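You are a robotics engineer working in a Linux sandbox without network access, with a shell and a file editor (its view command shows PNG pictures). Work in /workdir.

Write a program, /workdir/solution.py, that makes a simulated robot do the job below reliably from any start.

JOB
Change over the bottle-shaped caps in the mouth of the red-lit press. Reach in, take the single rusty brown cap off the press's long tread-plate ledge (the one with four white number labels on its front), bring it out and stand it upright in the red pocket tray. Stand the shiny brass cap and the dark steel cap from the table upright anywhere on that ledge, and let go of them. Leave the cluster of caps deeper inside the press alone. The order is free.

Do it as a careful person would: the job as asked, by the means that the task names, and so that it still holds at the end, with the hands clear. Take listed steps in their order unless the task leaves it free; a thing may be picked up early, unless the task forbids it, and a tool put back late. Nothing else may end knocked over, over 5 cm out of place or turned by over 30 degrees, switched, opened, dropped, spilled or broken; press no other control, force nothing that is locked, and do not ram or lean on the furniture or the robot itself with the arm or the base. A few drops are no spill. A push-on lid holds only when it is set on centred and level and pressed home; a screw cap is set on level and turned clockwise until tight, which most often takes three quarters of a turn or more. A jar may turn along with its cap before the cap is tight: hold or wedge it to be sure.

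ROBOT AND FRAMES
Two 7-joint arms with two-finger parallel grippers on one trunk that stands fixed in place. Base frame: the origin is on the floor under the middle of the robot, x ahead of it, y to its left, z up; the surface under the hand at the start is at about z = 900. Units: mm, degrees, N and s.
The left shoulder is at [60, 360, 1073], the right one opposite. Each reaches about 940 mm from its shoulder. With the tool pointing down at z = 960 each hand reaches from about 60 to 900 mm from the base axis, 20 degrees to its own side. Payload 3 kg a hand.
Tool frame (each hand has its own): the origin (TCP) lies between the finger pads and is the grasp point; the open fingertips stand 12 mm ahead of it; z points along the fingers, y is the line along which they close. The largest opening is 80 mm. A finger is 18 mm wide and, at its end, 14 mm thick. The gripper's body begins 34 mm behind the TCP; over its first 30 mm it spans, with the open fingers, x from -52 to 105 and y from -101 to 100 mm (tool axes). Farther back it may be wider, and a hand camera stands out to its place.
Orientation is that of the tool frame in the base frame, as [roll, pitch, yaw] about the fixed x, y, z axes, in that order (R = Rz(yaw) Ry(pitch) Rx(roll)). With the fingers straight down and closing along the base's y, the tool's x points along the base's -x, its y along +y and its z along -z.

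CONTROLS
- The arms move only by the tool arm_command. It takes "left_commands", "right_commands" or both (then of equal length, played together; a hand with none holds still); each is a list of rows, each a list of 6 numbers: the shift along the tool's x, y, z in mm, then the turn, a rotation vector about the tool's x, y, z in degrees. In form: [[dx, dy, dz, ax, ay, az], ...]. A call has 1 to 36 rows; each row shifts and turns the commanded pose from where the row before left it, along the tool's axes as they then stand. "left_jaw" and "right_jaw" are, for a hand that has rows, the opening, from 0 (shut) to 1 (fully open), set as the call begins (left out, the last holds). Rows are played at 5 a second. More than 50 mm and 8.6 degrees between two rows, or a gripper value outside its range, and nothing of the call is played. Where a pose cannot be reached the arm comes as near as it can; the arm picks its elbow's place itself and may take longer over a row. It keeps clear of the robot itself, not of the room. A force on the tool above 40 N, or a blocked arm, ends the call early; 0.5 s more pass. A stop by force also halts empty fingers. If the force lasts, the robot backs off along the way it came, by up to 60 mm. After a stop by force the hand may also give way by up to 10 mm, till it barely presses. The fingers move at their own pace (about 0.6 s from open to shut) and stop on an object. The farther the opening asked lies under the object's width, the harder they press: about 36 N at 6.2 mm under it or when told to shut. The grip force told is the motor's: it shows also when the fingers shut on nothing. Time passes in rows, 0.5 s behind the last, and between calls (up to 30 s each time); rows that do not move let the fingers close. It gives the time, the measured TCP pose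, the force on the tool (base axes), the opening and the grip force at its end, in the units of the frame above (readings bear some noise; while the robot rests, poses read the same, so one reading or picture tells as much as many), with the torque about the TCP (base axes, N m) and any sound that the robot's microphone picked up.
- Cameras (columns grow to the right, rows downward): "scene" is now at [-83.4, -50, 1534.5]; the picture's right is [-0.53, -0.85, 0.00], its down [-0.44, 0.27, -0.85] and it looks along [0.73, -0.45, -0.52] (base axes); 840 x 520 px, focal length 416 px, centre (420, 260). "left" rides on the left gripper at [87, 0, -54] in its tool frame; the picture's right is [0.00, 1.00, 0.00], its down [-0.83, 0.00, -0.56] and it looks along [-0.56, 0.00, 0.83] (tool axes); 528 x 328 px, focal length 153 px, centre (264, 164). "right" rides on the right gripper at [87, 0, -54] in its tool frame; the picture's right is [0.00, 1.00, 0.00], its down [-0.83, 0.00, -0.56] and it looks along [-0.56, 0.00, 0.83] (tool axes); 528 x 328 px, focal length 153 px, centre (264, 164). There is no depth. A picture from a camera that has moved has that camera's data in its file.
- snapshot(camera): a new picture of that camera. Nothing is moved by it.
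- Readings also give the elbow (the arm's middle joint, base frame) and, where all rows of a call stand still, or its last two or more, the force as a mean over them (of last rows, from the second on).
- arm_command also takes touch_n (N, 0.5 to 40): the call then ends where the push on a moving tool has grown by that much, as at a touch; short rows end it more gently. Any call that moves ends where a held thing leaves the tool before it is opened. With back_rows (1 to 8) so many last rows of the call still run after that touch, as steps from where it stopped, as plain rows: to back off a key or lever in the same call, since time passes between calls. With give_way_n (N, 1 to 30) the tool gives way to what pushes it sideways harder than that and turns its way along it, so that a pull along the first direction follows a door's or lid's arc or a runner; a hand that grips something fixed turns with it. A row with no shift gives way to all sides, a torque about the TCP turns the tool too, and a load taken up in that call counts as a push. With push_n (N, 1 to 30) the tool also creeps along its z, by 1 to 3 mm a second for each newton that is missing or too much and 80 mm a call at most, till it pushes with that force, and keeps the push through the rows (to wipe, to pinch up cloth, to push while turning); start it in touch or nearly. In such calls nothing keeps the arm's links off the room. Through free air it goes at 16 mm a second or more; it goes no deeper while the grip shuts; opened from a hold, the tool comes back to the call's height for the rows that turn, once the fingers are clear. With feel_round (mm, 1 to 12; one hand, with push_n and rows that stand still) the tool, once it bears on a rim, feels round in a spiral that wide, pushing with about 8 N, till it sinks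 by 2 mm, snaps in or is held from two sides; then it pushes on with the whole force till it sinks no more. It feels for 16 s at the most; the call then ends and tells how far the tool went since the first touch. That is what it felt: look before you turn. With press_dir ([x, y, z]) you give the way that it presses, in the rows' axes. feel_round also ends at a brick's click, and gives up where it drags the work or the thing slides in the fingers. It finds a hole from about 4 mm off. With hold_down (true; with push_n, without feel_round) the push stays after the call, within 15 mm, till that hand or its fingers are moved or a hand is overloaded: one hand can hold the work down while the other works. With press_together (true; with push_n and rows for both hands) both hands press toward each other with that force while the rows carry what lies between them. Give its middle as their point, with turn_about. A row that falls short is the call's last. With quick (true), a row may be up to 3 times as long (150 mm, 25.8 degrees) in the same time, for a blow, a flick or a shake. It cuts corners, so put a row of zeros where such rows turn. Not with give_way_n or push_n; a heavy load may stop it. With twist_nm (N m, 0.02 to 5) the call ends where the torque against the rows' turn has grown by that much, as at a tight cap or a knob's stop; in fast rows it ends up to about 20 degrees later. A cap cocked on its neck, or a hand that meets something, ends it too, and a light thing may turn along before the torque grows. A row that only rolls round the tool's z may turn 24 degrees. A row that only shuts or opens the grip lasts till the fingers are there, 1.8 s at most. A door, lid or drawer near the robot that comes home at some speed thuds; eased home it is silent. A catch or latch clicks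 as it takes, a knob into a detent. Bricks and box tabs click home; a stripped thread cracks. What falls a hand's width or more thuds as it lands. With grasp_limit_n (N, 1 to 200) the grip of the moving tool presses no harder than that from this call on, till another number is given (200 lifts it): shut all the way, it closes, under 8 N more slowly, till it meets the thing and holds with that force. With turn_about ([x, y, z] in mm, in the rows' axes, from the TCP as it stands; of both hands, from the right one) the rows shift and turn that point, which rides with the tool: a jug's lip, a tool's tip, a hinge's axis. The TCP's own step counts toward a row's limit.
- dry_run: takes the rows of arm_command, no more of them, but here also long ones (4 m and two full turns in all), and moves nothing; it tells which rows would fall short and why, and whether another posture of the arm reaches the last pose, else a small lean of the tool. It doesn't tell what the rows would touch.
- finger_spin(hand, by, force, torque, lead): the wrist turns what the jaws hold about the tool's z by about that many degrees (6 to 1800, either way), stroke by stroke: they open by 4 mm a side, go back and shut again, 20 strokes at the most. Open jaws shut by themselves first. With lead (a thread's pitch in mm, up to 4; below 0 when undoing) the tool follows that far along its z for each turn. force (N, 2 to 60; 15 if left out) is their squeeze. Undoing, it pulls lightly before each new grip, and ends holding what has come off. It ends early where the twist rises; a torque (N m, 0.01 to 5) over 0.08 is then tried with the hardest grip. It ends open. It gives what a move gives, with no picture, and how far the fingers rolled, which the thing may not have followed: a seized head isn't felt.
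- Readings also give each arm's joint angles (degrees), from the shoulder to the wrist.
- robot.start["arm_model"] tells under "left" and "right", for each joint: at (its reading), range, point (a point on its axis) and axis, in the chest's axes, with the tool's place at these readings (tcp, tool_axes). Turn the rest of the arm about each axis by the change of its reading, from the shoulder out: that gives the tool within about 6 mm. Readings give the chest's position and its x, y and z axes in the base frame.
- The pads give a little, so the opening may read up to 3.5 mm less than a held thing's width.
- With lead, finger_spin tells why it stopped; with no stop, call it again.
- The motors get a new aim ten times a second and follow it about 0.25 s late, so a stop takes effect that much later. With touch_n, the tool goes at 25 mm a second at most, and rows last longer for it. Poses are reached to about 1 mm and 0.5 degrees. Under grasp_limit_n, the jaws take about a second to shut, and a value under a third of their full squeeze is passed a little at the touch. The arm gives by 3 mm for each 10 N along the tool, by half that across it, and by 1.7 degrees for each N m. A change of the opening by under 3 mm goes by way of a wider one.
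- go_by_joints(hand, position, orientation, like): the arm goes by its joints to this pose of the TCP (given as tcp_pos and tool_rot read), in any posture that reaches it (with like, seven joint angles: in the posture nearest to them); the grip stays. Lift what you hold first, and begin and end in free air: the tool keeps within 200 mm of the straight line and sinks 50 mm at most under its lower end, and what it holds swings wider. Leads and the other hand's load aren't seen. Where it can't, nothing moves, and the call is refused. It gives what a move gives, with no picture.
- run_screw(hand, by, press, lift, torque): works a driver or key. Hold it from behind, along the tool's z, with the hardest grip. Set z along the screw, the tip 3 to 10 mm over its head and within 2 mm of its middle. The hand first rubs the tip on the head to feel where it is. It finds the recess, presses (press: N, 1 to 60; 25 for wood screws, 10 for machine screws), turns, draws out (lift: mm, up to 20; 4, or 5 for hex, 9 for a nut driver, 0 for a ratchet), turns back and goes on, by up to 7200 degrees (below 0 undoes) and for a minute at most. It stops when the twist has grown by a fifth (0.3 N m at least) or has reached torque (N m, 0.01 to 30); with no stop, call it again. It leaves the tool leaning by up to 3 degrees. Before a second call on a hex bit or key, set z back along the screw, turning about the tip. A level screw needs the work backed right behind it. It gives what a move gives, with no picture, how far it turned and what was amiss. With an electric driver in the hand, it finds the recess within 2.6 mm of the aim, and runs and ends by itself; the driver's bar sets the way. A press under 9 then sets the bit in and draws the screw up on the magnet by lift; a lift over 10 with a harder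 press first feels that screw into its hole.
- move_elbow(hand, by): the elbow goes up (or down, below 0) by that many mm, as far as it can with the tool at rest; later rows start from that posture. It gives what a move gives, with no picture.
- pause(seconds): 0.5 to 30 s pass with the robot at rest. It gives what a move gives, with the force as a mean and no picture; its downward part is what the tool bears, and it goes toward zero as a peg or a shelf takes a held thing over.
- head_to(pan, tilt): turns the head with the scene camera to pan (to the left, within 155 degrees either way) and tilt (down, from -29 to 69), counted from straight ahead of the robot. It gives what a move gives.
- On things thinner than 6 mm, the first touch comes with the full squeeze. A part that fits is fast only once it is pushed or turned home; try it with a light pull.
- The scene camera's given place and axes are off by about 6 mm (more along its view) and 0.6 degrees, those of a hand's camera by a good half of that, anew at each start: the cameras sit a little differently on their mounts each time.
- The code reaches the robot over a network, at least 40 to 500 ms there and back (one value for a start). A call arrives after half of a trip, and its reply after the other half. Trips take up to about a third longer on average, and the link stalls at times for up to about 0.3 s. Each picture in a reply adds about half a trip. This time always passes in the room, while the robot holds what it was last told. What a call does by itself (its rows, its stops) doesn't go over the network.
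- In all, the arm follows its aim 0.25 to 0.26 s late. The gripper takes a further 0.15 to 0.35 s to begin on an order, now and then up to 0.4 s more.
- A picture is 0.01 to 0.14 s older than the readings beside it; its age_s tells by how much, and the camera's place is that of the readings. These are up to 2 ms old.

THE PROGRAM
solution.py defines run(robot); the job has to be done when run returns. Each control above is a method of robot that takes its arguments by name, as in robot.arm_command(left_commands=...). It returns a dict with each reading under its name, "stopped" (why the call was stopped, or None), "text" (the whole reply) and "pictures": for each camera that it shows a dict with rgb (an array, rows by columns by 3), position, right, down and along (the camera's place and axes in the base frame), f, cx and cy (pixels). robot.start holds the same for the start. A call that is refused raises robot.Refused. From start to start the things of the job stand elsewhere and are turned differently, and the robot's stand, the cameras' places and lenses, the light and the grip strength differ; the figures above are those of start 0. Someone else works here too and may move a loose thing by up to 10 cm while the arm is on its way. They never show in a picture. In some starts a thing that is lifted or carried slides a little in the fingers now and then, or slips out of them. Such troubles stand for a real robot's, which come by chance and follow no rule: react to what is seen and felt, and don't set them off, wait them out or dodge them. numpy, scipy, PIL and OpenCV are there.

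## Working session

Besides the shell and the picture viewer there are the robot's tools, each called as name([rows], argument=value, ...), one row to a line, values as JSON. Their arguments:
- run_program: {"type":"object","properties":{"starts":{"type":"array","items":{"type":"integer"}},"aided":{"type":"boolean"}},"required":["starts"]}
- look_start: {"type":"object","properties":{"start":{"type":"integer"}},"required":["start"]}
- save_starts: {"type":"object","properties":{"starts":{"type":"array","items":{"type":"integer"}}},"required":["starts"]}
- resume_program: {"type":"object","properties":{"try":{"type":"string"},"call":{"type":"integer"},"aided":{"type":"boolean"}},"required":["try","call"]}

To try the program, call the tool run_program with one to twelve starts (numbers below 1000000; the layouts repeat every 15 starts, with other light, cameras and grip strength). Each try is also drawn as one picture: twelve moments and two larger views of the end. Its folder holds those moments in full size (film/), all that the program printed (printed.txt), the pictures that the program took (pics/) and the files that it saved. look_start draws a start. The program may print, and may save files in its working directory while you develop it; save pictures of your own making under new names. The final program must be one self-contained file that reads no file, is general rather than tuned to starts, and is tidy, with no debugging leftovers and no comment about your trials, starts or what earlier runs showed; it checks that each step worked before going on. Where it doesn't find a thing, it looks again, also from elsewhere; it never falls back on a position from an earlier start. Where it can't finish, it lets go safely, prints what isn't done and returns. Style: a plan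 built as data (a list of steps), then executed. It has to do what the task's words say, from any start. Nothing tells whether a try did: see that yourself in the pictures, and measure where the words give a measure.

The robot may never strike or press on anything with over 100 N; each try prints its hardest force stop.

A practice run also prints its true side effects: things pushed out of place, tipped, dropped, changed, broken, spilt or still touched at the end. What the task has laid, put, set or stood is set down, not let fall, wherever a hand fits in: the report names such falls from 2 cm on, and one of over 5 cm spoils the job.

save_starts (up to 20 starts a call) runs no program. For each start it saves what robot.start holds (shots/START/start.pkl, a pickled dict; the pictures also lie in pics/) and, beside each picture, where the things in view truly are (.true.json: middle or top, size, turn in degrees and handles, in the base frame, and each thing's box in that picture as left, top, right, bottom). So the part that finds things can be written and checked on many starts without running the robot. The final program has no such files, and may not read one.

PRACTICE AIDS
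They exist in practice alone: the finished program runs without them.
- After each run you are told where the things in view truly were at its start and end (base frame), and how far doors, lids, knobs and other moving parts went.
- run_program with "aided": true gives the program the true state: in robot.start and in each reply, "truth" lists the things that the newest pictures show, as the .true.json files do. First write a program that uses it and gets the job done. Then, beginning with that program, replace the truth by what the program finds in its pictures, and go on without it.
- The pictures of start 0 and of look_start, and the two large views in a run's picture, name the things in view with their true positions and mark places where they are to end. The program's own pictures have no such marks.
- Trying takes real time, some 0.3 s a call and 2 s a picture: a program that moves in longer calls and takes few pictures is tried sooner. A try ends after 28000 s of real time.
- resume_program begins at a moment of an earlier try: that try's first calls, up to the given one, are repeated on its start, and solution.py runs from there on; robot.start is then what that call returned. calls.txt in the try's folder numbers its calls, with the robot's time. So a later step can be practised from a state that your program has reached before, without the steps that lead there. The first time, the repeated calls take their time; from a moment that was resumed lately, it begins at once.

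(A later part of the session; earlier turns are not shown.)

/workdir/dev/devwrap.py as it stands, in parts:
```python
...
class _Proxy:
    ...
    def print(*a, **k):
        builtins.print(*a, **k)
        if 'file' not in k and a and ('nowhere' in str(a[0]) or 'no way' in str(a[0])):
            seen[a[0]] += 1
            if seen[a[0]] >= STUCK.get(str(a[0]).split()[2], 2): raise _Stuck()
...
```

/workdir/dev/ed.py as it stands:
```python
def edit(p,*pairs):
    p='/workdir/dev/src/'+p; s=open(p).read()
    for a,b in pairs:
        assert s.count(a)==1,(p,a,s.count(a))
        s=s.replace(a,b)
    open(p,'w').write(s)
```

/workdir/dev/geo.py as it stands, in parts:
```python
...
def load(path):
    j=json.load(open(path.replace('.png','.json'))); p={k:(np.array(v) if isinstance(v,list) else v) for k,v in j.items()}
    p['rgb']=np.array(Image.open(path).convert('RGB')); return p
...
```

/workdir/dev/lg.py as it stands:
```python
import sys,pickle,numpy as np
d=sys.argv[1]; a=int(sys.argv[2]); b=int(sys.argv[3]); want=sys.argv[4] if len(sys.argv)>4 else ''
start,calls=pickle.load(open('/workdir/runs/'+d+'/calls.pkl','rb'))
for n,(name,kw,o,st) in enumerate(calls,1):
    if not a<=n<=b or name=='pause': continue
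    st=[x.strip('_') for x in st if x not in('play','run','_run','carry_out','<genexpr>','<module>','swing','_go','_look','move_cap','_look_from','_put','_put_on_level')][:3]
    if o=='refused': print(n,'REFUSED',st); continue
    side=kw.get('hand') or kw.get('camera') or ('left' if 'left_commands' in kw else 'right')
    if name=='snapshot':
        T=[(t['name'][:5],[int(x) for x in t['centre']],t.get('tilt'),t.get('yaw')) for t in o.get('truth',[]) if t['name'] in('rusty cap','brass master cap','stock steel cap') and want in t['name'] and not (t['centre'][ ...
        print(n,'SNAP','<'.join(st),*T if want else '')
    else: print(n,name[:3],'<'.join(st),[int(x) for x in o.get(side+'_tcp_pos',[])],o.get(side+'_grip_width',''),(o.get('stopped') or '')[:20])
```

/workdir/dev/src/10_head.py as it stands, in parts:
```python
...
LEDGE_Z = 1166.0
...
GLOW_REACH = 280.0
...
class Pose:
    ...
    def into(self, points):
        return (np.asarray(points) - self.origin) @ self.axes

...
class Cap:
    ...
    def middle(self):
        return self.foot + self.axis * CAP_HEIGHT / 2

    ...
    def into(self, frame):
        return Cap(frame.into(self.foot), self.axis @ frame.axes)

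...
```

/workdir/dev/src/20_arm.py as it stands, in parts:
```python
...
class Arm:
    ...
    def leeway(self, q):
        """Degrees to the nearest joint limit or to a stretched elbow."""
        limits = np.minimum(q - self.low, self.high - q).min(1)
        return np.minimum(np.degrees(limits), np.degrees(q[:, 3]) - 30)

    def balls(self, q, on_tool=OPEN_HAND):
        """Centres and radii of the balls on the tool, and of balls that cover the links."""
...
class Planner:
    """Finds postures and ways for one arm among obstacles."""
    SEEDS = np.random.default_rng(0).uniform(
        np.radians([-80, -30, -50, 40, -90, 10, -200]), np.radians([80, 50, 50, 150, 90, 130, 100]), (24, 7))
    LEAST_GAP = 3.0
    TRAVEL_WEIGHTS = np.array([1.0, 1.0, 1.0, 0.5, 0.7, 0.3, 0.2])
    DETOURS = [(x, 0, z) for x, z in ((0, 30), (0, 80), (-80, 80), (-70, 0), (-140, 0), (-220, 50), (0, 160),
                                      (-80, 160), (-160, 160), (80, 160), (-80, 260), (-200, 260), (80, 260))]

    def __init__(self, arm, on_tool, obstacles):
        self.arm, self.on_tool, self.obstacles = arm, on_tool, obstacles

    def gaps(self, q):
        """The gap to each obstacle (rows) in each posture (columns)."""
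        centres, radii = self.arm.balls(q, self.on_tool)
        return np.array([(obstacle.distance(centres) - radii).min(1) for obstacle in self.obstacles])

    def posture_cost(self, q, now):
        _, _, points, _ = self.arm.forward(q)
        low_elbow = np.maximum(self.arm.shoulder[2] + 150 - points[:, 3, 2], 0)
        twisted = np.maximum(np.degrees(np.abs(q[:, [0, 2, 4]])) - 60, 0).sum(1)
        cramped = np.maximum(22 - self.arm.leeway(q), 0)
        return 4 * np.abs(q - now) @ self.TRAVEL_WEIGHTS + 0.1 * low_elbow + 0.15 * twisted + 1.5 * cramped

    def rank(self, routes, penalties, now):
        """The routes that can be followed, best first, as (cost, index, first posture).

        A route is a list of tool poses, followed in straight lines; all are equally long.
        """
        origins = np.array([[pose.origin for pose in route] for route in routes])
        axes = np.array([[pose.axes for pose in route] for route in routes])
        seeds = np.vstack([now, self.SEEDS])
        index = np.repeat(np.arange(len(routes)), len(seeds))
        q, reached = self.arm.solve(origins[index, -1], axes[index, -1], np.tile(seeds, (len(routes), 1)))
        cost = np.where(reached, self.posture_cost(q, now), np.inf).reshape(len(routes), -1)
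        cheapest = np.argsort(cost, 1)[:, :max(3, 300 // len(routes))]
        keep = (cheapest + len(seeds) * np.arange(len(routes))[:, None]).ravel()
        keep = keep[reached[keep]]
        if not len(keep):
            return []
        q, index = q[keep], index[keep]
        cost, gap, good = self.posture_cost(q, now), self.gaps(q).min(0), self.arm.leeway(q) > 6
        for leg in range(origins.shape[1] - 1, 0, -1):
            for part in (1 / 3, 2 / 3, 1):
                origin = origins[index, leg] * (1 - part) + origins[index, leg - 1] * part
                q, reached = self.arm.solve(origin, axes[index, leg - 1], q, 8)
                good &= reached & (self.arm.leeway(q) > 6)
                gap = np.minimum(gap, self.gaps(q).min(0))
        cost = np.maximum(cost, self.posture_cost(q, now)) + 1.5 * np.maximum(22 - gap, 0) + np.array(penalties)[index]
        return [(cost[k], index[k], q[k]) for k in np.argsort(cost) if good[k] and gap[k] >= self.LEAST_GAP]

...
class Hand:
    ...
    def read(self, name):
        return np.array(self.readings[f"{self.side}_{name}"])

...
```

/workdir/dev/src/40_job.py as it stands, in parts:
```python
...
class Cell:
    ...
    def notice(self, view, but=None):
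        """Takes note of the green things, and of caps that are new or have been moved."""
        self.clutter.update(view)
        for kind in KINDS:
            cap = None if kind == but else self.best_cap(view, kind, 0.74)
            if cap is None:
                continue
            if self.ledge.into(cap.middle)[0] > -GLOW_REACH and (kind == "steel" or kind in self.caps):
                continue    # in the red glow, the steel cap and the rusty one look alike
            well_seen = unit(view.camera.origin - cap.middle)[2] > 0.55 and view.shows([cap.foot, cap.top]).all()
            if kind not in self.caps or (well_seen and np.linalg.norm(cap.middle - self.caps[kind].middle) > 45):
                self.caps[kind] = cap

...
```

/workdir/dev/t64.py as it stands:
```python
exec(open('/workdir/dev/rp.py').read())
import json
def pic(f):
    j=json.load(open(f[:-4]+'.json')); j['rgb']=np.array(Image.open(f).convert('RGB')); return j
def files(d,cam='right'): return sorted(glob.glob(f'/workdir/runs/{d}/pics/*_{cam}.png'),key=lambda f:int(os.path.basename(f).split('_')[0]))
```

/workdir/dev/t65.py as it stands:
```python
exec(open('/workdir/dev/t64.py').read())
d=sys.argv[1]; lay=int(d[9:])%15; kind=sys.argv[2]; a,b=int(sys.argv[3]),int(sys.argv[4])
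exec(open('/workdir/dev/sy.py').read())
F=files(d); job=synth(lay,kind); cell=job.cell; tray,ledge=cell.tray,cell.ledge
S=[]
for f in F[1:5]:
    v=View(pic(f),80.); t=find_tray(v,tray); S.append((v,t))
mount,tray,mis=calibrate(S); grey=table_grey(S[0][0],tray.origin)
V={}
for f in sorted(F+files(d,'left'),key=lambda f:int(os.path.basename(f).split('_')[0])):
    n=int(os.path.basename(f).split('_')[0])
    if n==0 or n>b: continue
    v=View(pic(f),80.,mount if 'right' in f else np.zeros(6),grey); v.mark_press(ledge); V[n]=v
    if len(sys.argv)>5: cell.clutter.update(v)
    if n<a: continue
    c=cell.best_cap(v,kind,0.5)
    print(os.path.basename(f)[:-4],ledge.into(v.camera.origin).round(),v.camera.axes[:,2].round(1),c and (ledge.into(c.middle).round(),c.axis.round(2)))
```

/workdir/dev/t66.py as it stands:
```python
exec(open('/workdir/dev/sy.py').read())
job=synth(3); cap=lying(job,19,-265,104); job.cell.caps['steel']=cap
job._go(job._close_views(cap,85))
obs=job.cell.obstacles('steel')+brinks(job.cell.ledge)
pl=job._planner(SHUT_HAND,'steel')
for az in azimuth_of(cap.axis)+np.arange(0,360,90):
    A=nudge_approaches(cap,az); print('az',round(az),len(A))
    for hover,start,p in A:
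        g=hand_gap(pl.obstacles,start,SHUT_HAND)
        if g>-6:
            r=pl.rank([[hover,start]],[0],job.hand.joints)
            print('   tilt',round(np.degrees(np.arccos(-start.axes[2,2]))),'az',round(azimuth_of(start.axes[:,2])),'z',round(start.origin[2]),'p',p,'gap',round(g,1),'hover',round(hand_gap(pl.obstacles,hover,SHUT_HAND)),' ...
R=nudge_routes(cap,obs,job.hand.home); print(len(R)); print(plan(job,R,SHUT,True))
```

```bash
cd /workdir/dev; python - <<'P'
exec(open('/workdir/dev/ed.py').read())
edit('20_arm.py',('''    SEEDS = np.random.default_rng(0).uniform(
        np.radians([-80, -30, -50, 40, -90, 10, -200]), np.radians([80, 50, 50, 150, 90, 130, 100]), (24, 7))
    LEAST_GAP = 3.0
''','''    PLAIN = np.random.default_rng(0).uniform([-80, -30, -50, 40, -90, 10, -200], [80, 50, 50, 150, 90, 130, 100], (24, 7))
    WRIST_OVER = [(side * turn, 60, -side * turn, 90, side * wrist, bend, side * 90)
                  for side in (-1, 1) for turn, wrist, bend in ((20, 140, 45), (50, 140, 45), (40, 60, 0))]
    SEEDS = np.radians(np.vstack([PLAIN, WRIST_OVER]))
    LEAST_GAP = 3.0
'''),
('''    def gaps(self, q):
        """The gap to each obstacle (rows) in each posture (columns)."""
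        centres, radii = self.arm.balls(q, self.on_tool)
''','''    def gaps(self, q, links_only=False):
        """The gap to each obstacle (rows) in each posture (columns)."""
        centres, radii = self.arm.balls(q, self.on_tool[:0] if links_only else self.on_tool)
'''),
('''        cost = np.where(reached, self.posture_cost(q, now), np.inf).reshape(len(routes), -1)
''','''        reached &= (self.arm.leeway(q) > 6) & (self.gaps(q, links_only=True).min(0) >= self.LEAST_GAP)
        cost = np.where(reached, self.posture_cost(q, now), np.inf).reshape(len(routes), -1)
'''),
('''        cost, gap, good = self.posture_cost(q, now), self.gaps(q).min(0), self.arm.leeway(q) > 6
''','''        cost, gap, good = self.posture_cost(q, now), self.gaps(q).min(0), True
'''))
P
export OMP_NUM_THREADS=1 OPENBLAS_NUM_THREADS=1; python t66.py | tail -14;  time python t68.py bins 0 40
```

```text
Traceback (most recent call last):
  File "/workdir/dev/t66.py", line 3, in <module>
    job._go(job._close_views(cap,85))
    ~~~~~~~^^^^^^^^^^^^^^^^^^^^^^^^^^
  File "/workdir/dev/src/40_job.py", line 126, in _go
    for route, posture in islice(planner.choices(offers, self.hand.joints), most):
                          ~~~~~~^^^^^^^^^^^^^^^^^^^^^^^^^^^^^^^^^^^^^^^^^^^^^^^^^
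  File "/workdir/dev/src/20_arm.py", line 148, in choices
    for _, index, posture in self.rank(*zip(*batch), now)[:12]:
                             ~~~~~~~~~^^^^^^^^^^^^^^^^^^^
  File "/workdir/dev/src/20_arm.py", line 141, in rank
    return [(cost[k], index[k], q[k]) for k in np.argsort(cost) if good[k] and gap[k] >= self.LEAST_GAP]
                                                                   ~~~~^^^
TypeError: 'bool' object is not subscriptable
multiprocessing.pool.RemoteTraceback: 
"""
Traceback (most recent call last):
  File "/workdir/dev/t68.py", line 30, in one
    t=time.process_time(); lay,job,cap,where=case(seed); out=attempt(job,cap); return seed,lay,where,out,round(time.process_time()-t)
                                                             ~~~~~~~^^^^^^^^^
  File "/workdir/dev/t68.py", line 17, in attempt
    r,t=tryit(lambda:job._go(job._close_views(cap,85)))
        ~~~~~^^^^^^^^^^^^^^^^^^^^^^^^^^^^^^^^^^^^^^^^^^
  File "<string>", line 24, in tryit
  File "/workdir/dev/t68.py", line 17, in <lambda>
    r,t=tryit(lambda:job._go(job._close_views(cap,85)))
                     ~~~~~~~^^^^^^^^^^^^^^^^^^^^^^^^^^
  File "/workdir/dev/src/40_job.py", line 126, in _go
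    for route, posture in islice(planner.choices(offers, self.hand.joints), most):
                          ~~~~~~^^^^^^^^^^^^^^^^^^^^^^^^^^^^^^^^^^^^^^^^^^^^^^^^^
  File "/workdir/dev/src/20_arm.py", line 148, in choices
    for _, index, posture in self.rank(*zip(*batch), now)[:12]:
                             ~~~~~~~~~^^^^^^^^^^^^^^^^^^^
  File "/workdir/dev/src/20_arm.py", line 141, in rank
    return [(cost[k], index[k], q[k]) for k in np.argsort(cost) if good[k] and gap[k] >= self.LEAST_GAP]
                                                                   ~~~~^^^
TypeError: 'bool' object is not subscriptable
"""

The above exception was the direct cause of the following exception:

Traceback (most recent call last):
  File "/workdir/dev/t68.py", line 33, in <module>
    with mp.Pool(2) as p: res=p.map(one,range(int(sys.argv[2]),int(sys.argv[2])+int(sys.argv[3])),1)
                              ~~~~~^^^^^^^^^^^^^^^^^^^^^^^^^^^^^^^^^^^^^^^^^^^^^^^^^^^^^^^^^^^^^^^^^
TypeError: 'bool' object is not subscriptable

real	0m5.935s
user	0m11.200s
sys	0m0.101s
```

```bash
cd /workdir/dev; python - <<'P'
exec(open('/workdir/dev/ed.py').read())
edit('20_arm.py',('self.gaps(q).min(0), True\n','self.gaps(q).min(0), reached[keep]\n'))
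P
export OMP_NUM_THREADS=1 OPENBLAS_NUM_THREADS=1; python t66.py | tail -18;  time python t68.py bins 0 40
```

```text
   tilt 50 az 14 z 920 p 0 gap 6.3 hover -11 rank 0
   tilt 50 az 14 z 920 p 20 gap 6.3 hover 23 rank 3
az 374 98
   tilt 45 az 14 z 920 p 0 gap 6.1 hover -16 rank 0
   tilt 45 az 14 z 920 p 20 gap 6.1 hover 15 rank 5
   tilt 45 az 14 z 939 p 4 gap 22.7 hover -33 rank 0
   tilt 45 az 14 z 939 p 24 gap 22.7 hover 33 rank 10
1116
1116 offers 7 roomy
[Pose(origin=array([ 707.69, -417.8 ,  986.23]), axes=array([[ 0.39,  0.24,  0.89],
       [ 0.1 , -0.97,  0.22],
       [ 0.91,  0.  , -0.41]])), Pose(origin=array([ 872.64, -376.68,  956.23]), axes=array([[ 0.39,  0.24,  0.89],
       [ 0.1 , -0.97,  0.22],
       [ 0.91,  0.  , -0.41]])), Pose(origin=array([ 847.41, -382.97,  956.23]), axes=array([[ 0.39,  0.24,  0.89],
       [ 0.1 , -0.97,  0.22],
       [ 0.91,  0.  , -0.41]])), Pose(origin=array([ 682.46, -424.09, 1001.23]), axes=array([[ 0.39,  0.24,  0.89],
       [ 0.1 , -0.97,  0.22],
       [ 0.91,  0.  , -0.41]]))]
Counter({'rake': 22, 'grasp': 13, 'NONE': 4, 'push': 1}) cpu mean 5.4 max 16
(5, 10, (33, -202, 101), 'NONE', 4)
(13, 13, (35, -42, 92), 'NONE', 11)
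(18, 13, (28, -328, -118), 'NONE', 4)
(21, 4, (22, -97, 132), 'NONE', 6)
real	1m55.040s
user	3m34.889s
sys	0m0.934s
```

```bash
cd /workdir/dev; python - <<'P'
exec(open('/workdir/dev/ed.py').read())
edit('40_job.py',('''            if self.ledge.into(cap.middle)[0] > -GLOW_REACH and (kind == "steel" or kind in self.caps):
                continue    # in the red glow, the steel cap and the rusty one look alike
''','''            expected = kind == "rusty" and kind not in self.caps and cap.middle[2] > LEDGE_Z
            if self.ledge.into(cap.middle)[0] > -GLOW_REACH and not expected:
                continue    # in the red glow, the steel cap and the rusty one look alike
'''))
P
./build.sh dev
```

```text
1874 lines
```

resume_program(try="027_start423", call=421, aided=true)

```text
refused: call: 1 to 420 in that try
```

resume_program(try="027_start423", call=420, aided=true)

```text
start 423: the program ran to its end; ended at 1307 s after 295 calls; force stops 0; side effects: tray out was pushed out of place; picture: runs/029_start423/film.png
truly, at the start (base frame, mm): rusty cap middle [880.0, -410.0, 1205.0], turned -14.0 degrees; pocket tray middle [346.0, -430.0, 915.0], turned -90.0 degrees; brass master cap middle [311.0, -165.0, 939.0], turned -63.0 degrees; tread plate ledge top [855.0, -100.0, 1166.0], turned -90.0 degrees; stock steel cap middle [354.0, -22.0, 939.0], turned -49.0 degrees; left start button middle [485.0, 155.0, 962.0], slid to -0.0 (shut 0.0, open 4.0); right start button middle [485.0, -355.0, 962.0], slid to -0.0 (shut 0.0, open 4.0)
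truly, at the end (base frame, mm): rusty cap middle [378.0, -494.0, 945.0], turned 147.0 degrees; pocket tray middle [346.0, -430.0, 915.0], turned -90.0 degrees; brass master cap middle [825.0, -350.0, 1205.0], turned 136.0 degrees; tread plate ledge top [855.0, -100.0, 1166.0], turned -90.0 degrees; stock steel cap middle [824.0, -99.0, 1205.0], turned 160.0 degrees; right start button middle [485.0, -355.0, 962.0], slid to -0.0 (shut 0.0, open 4.0); scouring sponge middle [521.0, -219.0, 916.0]; pocket tray middle [515.0, -621.0, 915.0], turned -94.0 degrees
truly, parts that move: left start button slides from 0 (shut) to 4 (open) mm: -0 at the start, -0 to -0 on the way, -0 at the end; right start button slides from 0 (shut) to 4 (open) mm: -0 at the start, -0 to -0 on the way, -0 at the end; gauge plunger slides from 0 (shut) to 32 (open) mm: -0 at the start, -0 to -0 on the way, -0 at the end; parts scale tare button slides from 0 (shut) to 2 (open) mm: -0 at the start, -0 to -0 on the way, -0 at the end; right pin carriage slides from 0 (shut) to 485 (open) mm: 215 at the start, 215 to 215 on the way, 215 at the end; right press ram slides from 0 (shut) to 92 (open) mm: 0.1 at the start, 0.1 to 0.1 on the way, 0.1 at the end; left pin carriage slides from 0 (shut) to 485 (open) mm: 0 at the start, 0 to 0 on the way, 0 at the end; inner right press ram slides from 0 (shut) to 92 (open) mm: 0.1 at the start, 0.1 to 0.1 on the way, 0.1 at the end
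stand the steel cap on the ledge: the fingers are empty
stand the steel cap on the ledge: the fingers are empty
stand the steel cap on the ledge: the fingers are empty
stand the steel cap on the ledge: the fingers are empty
stand the brass cap on the ledge: the fingers are empty
stand the brass cap on the ledge: the fingers are empty
All three caps stand in their places.
cpu 82 clock 1306.8
```

```bash
cd /workdir/dev; python drops.py 029_start423; grep -n "nudge" /workdir/runs/029_start423/log.txt | cut -c1-10 | tr '\n' ' '; python - <<'P'
import pickle,numpy as np
start,calls=pickle.load(open('/workdir/runs/029_start423/calls.pkl','rb'))
last={}
for n,(name,kw,o,st) in enumerate(calls,1):
    if o=='refused': continue
    for t in o.get('truth',[]):
        key='green' if t['name']=='pocket tray' and t['centre'][0]>450 else 'sponge' if 'sponge' in t['name'] else None
        if key:
            c=np.array(t['centre'])
            if key not in last or np.linalg.norm(c-last[key])>2: print(n,key,c,t['yaw'])
            last[key]=c
P
```

```text
029_start423
  52 stock tilt 0 mid [-4.  0.  3.] tooltilt 45 w 36.7 -> [slid@53 [-30.  -0.  29.] tilt 0] LOST 2.1s arm at ledge+ [-160.   96. -180.]
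       landed at ledge+ [-162.   96.] z 939.0 tilt 0 yaw -159.0
  72 stock tilt 0 mid [-5. -0.  4.] tooltilt 45 w 36.6 -> [slid@81 [-383.   86.   85.] tilt 90] LOST 15.8s arm at ledge+ [ -88. -248.   86.]
       landed at ledge+ [-301. -338.] z 918.0 tilt 90 yaw 118.0
  101 stock tilt 90 mid [ 3. -0.  2.] tooltilt 20 w 36.5 -> released 22s z 919
  127 stock tilt 90 mid [-9.  0.  5.] tooltilt 28 w 36.6 -> [slid@133 [-193.  -50.  -81.] tilt 90] LOST 11.6s go_ at ledge+ [-161.  -24. -105.]
       landed at ledge+ [-324.   24.] z 918.0 tilt 90 yaw 66.0
  152 stock tilt 90 mid [-9.  0.  4.] tooltilt 28 w 36.5 -> [slid@153 [13. -4. 40.] tilt 90] LOST 2.1s arm at ledge+ [-314.   19. -207.]
       landed at ledge+ [-328.   29.] z 918.0 tilt 90 yaw 70.0
  173 stock tilt 90 mid [-7. -1.  6.] tooltilt 28 w 36.8 -> released 26s z 1215
  201 brass tilt 90 mid [ 9.  0. 12.] tooltilt 40 w 36.9 -> [slid@203 [-65.  -2.  94.] tilt 90] LOST 3.9s arm at ledge+ [-581.  -55. -131.]
       landed at ledge+ [-575.  -80.] z 918.0 tilt 90 yaw 10.0
  221 brass tilt 90 mid [12.  0.  8.] tooltilt 28 w 36.7 -> released 20s z 920
  246 brass tilt 90 mid [-9.  0.  5.] tooltilt 28 w 36.3 -> [slid@247 [19.  0. 38.] tilt 90] LOST 2.0s arm at ledge+ [-430.   78. -205.]
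       landed at ledge+ [-441.   77.] z 918.0 tilt 90 yaw 92.0
  266 brass tilt 90 mid [ 6. -0.  8.] tooltilt 48 w 36.8 -> released 24s z 1214
3 green [ 538. -579.  915.] -96.0Traceback (most recent call last):
  File "<stdin>", line 10, in <module>
KeyError: 'yaw'
```

```bash
cd /workdir/dev; cat > moved.py <<'P'
import pickle,numpy as np,sys
for d in sys.argv[1:]:
    start,calls=pickle.load(open('/workdir/runs/'+d+'/calls.pkl','rb'))
    last={}; seen={}
    for n,(name,kw,o,st) in enumerate(calls,1):
        if o=='refused': continue
        for t in o.get('truth',[]):
            key=('green' if t['centre'][0]>440 and t['centre'][0]<700 and (abs(t['yaw']+93)<2.5 or 'green' in last and np.linalg.norm(last['green']-t['centre'])<90) else 'red') if t['name']=='pocket tray' else 'sponge' if 'sponge' in t['name'] else None
            if key:
                c=np.array(t['centre'])
                if key in last and np.linalg.norm(c-last[key])>4: print(d,'calls',seen[key],n,key,last[key],'->',c,round(np.linalg.norm(c-last[key])))
                last[key]=c; seen[key]=n
P
python - <<'P'
import pickle,numpy as np
start,calls=pickle.load(open('/workdir/runs/029_start423/calls.pkl','rb'))
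last={}
for n,(name,kw,o,st) in enumerate(calls,1):
    if o=='refused': continue
    for t in o.get('truth',[]):
        key='green' if t['name']=='pocket tray' and t['centre'][0]>450 else 'sponge' if 'sponge' in t['name'] else None
        if key:
            c=np.array(t['centre'])
            if key not in last or np.linalg.norm(c-last[key][0])>2: print(n,key,c,t.get('yaw'),'last seen',last.get(key,(0,0))[1])
            last[key]=c,n
P
python lg.py 029_start423 76 106 steel | cut -c1-140; python moved.py $(ls /workdir/runs | grep -E '^(013|014|019|020|021|022|023|028)_') | cut -c1-140
```

```text
3 green [ 538. -579.  915.] -96.0 last seen 0
3 sponge [ 526. -210.  916.] None last seen 0
87 green [ 515. -621.  915.] -94.0 last seen 80
133 sponge [ 521. -219.  916.] None last seen 132
76 SNAP check_hold<pick ('stock', [624, -6, 1050], 0, -159.0)
77 go_ go_by_joints<hover<put_on_ledge [650, -76, 1073] 36.6 
78 go_ go_by_joints<hover<put_on_ledge [696, -350, 1054] 36.6 
80 SNAP check_hold<hover<put_on_ledge ('stock', [696, -351, 1049], 0, -159.0)
81 arm glide<hover<put_on_ledge [766, -348, 1252] 29.9 stopped in row 13 (r
82 arm glide<recover [695, -351, 1255] 29.9 
83 arm set_jaw<recover [695, -351, 1255] 79.8 
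84 go_ go_by_joints<survey<search [731, -431, 1321] 79.8 
86 SNAP survey<search<locate ('stock', [554, -438, 918], 90, 118.0)
87 go_ go_by_joints<inspect<search [515, -378, 1039] 79.8 
89 SNAP inspect<search<locate ('stock', [554, -438, 918], 90, 118.0)
90 go_ go_by_joints<inspect<search [502, -469, 1019] 79.8 
91 go_ go_by_joints<inspect<search [509, -514, 1042] 79.8 
92 go_ go_by_joints<inspect<search [530, -565, 977] 79.8 
94 SNAP inspect<search<locate ('stock', [554, -438, 918], 90, 118.0)
95 go_ go_by_joints<go_to_grasp<pick [585, -437, 1023] 79.8 
97 SNAP pick ('stock', [554, -438, 918], 90, 118.0)
98 arm set_jaw<close_on_lying<pick [585, -437, 1023] 69.9 
99 arm glide<close_on_lying<pick [564, -438, 961] 69.9 
100 arm creep<close_on_lying<pick [552, -441, 919] 69.9 
101 arm set_jaw<grip<close_on_lying [551, -441, 918] 36.5 
102 arm glide<pick [551, -441, 961] 36.5 
103 arm glide<pick [585, -437, 1052] 36.5 
105 SNAP check_hold<pick ('stock', [582, -438, 1052], 90, 93.0)
106 go_ go_by_joints<hover<put_on_table [448, -64, 1062] 36.5 
013_start115 calls 11 12 red [ 279. -330.  915.] -> [ 330. -262.  915.] 85
013_start116 calls 260 261 sponge [462. -60. 916.] -> [446. -62. 917.] 16
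013_start118 calls 11 12 red [ 325. -280.  915.] -> [ 342. -350.  915.] 72
013_start14 calls 14 15 red [ 369. -380.  915.] -> [ 320. -372.  915.] 50
013_start14 calls 15 16 red [ 320. -372.  915.] -> [ 274. -365.  915.] 47
014_start122 calls 61 68 sponge [ 432. -110.  916.] -> [ 426. -100.  916.] 12
014_start122 calls 131 132 sponge [ 426. -100.  916.] -> [431. -85. 916.] 16
014_start129 calls 90 96 sponge [ 531. -210.  916.] -> [ 540. -206.  916.] 10
014_start130 calls 89 96 green [ 477. -460.  915.] -> [ 471. -466.  915.] 8
014_start131 calls 11 12 red [ 282. -280.  915.] -> [ 311. -333.  915.] 60
014_start131 calls 12 13 red [ 311. -333.  915.] -> [ 326. -361.  915.] 32
019_start121 calls 155 156 sponge [ 497. -160.  916.] -> [ 494. -163.  916.] 4
019_start141 calls 98 106 green [514. 190. 915.] -> [511. 184. 915.] 7
021_start147 calls 66 67 red [ 377. -430.  915.] -> [ 386. -414.  915.] 18
021_start147 calls 369 370 red [ 386. -414.  915.] -> [ 383. -409.  915.] 6
021_start157 calls 341 342 sponge [ 469. -260.  916.] -> [ 469. -253.  916.] 7
021_start157 calls 411 412 sponge [ 469. -253.  916.] -> [ 468. -276.  916.] 23
022_start147 calls 28 29 red [ 377. -430.  915.] -> [ 345. -425.  915.] 32
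022_start147 calls 142 143 sponge [ 557. -210.  916.] -> [ 567. -173.  916.] 38
023_start147 calls 28 29 green [ 575. -560.  915.] -> [ 568. -561.  915.] 7
023_start157 calls 98 99 sponge [ 469. -260.  916.] -> [ 488. -259.  916.] 19
023_start165 calls 19 29 sponge [ 595. -260.  916.] -> [ 591. -258.  916.] 4
028_start419 calls 149 151 green [ 567. -510.  915.] -> [ 560. -511.  915.] 7
028_start423 calls 62 63 green [ 544. -560.  915.] -> [ 537. -563.  915.] 8
```

```bash
cd /workdir/dev; python - <<'P'
import re
L=[l.split() for l in open('/workdir/runs/027_start419/calls.txt') if l[0].isdigit()]
s=''.join({'arm_command':'a','go_by_joints':'g','pause':'','snapshot':'S'}.get(l[3],'?') for l in L)
# last long run of arm commands = last pick
i=[m.end() for m in re.finditer('aaaa',s)][-1]; print(s[i-60:i+20], s[:i].count('S'))
P
python t65.py 027_start419 brass 290 400 | cut -c1-150
```

```text
ggSggSgSaaggSgggSgSgggSggSggggSgSgggSgSggSggSgSgSggSgggSaaaaggSggSg 202
296_right [-629.  -64.  -66.] [-0.  -0.2 -1. ] (array([-475., -174., -227.]), array([0., 0., 1.]))
308_right [-497.   76.   61.] [ 0.2 -0.  -1. ] (array([-485., -167., -227.]), array([0., 0., 1.]))
311_right [-669. -137.  -40.] [ 0.   0.1 -1. ] (array([-487., -165., -227.]), array([0., 0., 1.]))
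319_right [-739.  -40.  -86.] [ 0.2 -0.4 -0.9] None
322_right [-639.  -86.  -73.] [-0.1 -0.3 -1. ] (array([-487., -166., -227.]), array([0., 0., 1.]))
331_right [-638.  -86.  -46.] [-0.1 -0.3 -1. ] (array([-473., -174., -227.]), array([0., 0., 1.]))
339_right [ -86. -235.  250.] [ 0.  0. -1.] (array([-483., -172., -227.]), array([0., 0., 1.]))
343_right [-213. -230.  -41.] [-0.1  0.  -1. ] None
348_right [-300. -142.  -86.] [ 0.4 -0.3 -0.9] None
352_right [-325. -245. -108.] [ 0.7  0.1 -0.7] None
360_right [-326. -245.  -78.] [ 0.7  0.1 -0.7] None
364_right [-440.  -38.  -58.] [-0.7  0.2 -0.7] None
371_right [-439.  -37.  -88.] [-0.7  0.2 -0.7] (array([-488., -168., -227.]), array([0., 0., 1.]))
375_right [-607.   11.  -41.] [ 0.2 -0.1 -1. ] (array([-484., -169., -227.]), array([0., 0., 1.]))
378_right [-545.  -25. -121.] [ 0.2 -0.1 -1. ] (array([-486., -167., -227.]), array([0., 0., 1.]))
384_right [-607.   11.  -13.] [ 0.2 -0.1 -1. ] (array([-486., -167., -227.]), array([0., 0., 1.]))
387_right [-134. -255.  -12.] [ 0.2  0.  -1. ] None
394_right [ -75. -255.  224.] [ 0.2  0.  -1. ] None
398_right [-500. -124.  -41.] [ 0.  -0.2 -1. ] (array([-487., -168., -227.]), array([0., 0., 1.]))
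```

```bash
cd /workdir/dev; ls; wc -l src/*.py; cat build.sh; ls /workdir /workdir/runs | tail -50
```

```text
a1.py
a10.py
a11.py
a2.py
a3.py
a4.py
a5.py
a6.py
a7.py
a8.py
a9.py
aided1.py
build.sh
calib_all.py
devwrap.py
drops.py
ds.py
ed.py
exlib.py
feas.py
geo.py
kin0.py
lens.pkl
lg.py
mkset.py
mont.py
mounts.pkl
moved.py
off.py
pics.py
rp.py
solution_026.py
src
src_011
src_020
src_022
src_023
src_026
sy.py
t1.py
t10.py
t11.py
t12.py
t13.py
t14.py
t15.py
t16.py
t17.py
t18.py
t19.py
t2.py
t20.py
t21.py
t22.py
t23.py
t24.py
t25.py
t26.py
t27.py
t28.py
t29.py
t3.py
t30.py
t31.py
t32.py
t4.py
t40.py
t41.py
t42.py
t43.py
t44.py
t45.py
t46.py
t47.py
t48.py
t49.py
t5.py
t50.py
t51.py
t52.py
t53.py
t54.py
t55.py
t56.py
t57.py
t58.py
t59.py
t6.py
t60.py
t61.py
t62.py
t63.py
t64.py
t65.py
t66.py
t67.py
t68.py
t7.py
t8.py
t9.py
tools_dump.py
whites.pkl
why.py
  226 src/10_head.py
  291 src/20_arm.py
  254 src/30_view.py
   59 src/32_ledge.py
  229 src/34_caps.py
  201 src/38_routes.py
  573 src/40_job.py
 1833 total
#!/bin/bash
cd /workdir/dev
python - "$@" <<'P'
import sys,glob
s="\n\n\n".join(open(f).read().strip("\n") for f in sorted(glob.glob('src/*.py')))+"\n"
if len(sys.argv)>1: s+=open('devwrap.py').read()
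compile(s,'solution.py','exec'); open('/workdir/solution.py','w').write(s); print(len(s.splitlines()),'lines')
P
022_start147
022_start157
022_start160
022_start161
022_start162
022_start163
022_start164
022_start166
023_start112
023_start131
023_start141
023_start144
023_start145
023_start147
023_start152
023_start157
023_start163
023_start165
023_start167
023_start168
024_start152
025_start152
026_start400
026_start401
026_start402
026_start403
026_start404
026_start405
026_start406
026_start407
026_start408
026_start409
026_start410
026_start411
027_start412
027_start413
027_start414
027_start415
027_start416
027_start417
027_start418
027_start419
027_start420
027_start421
027_start422
027_start423
028_start419
028_start420
028_start423
029_start423
```

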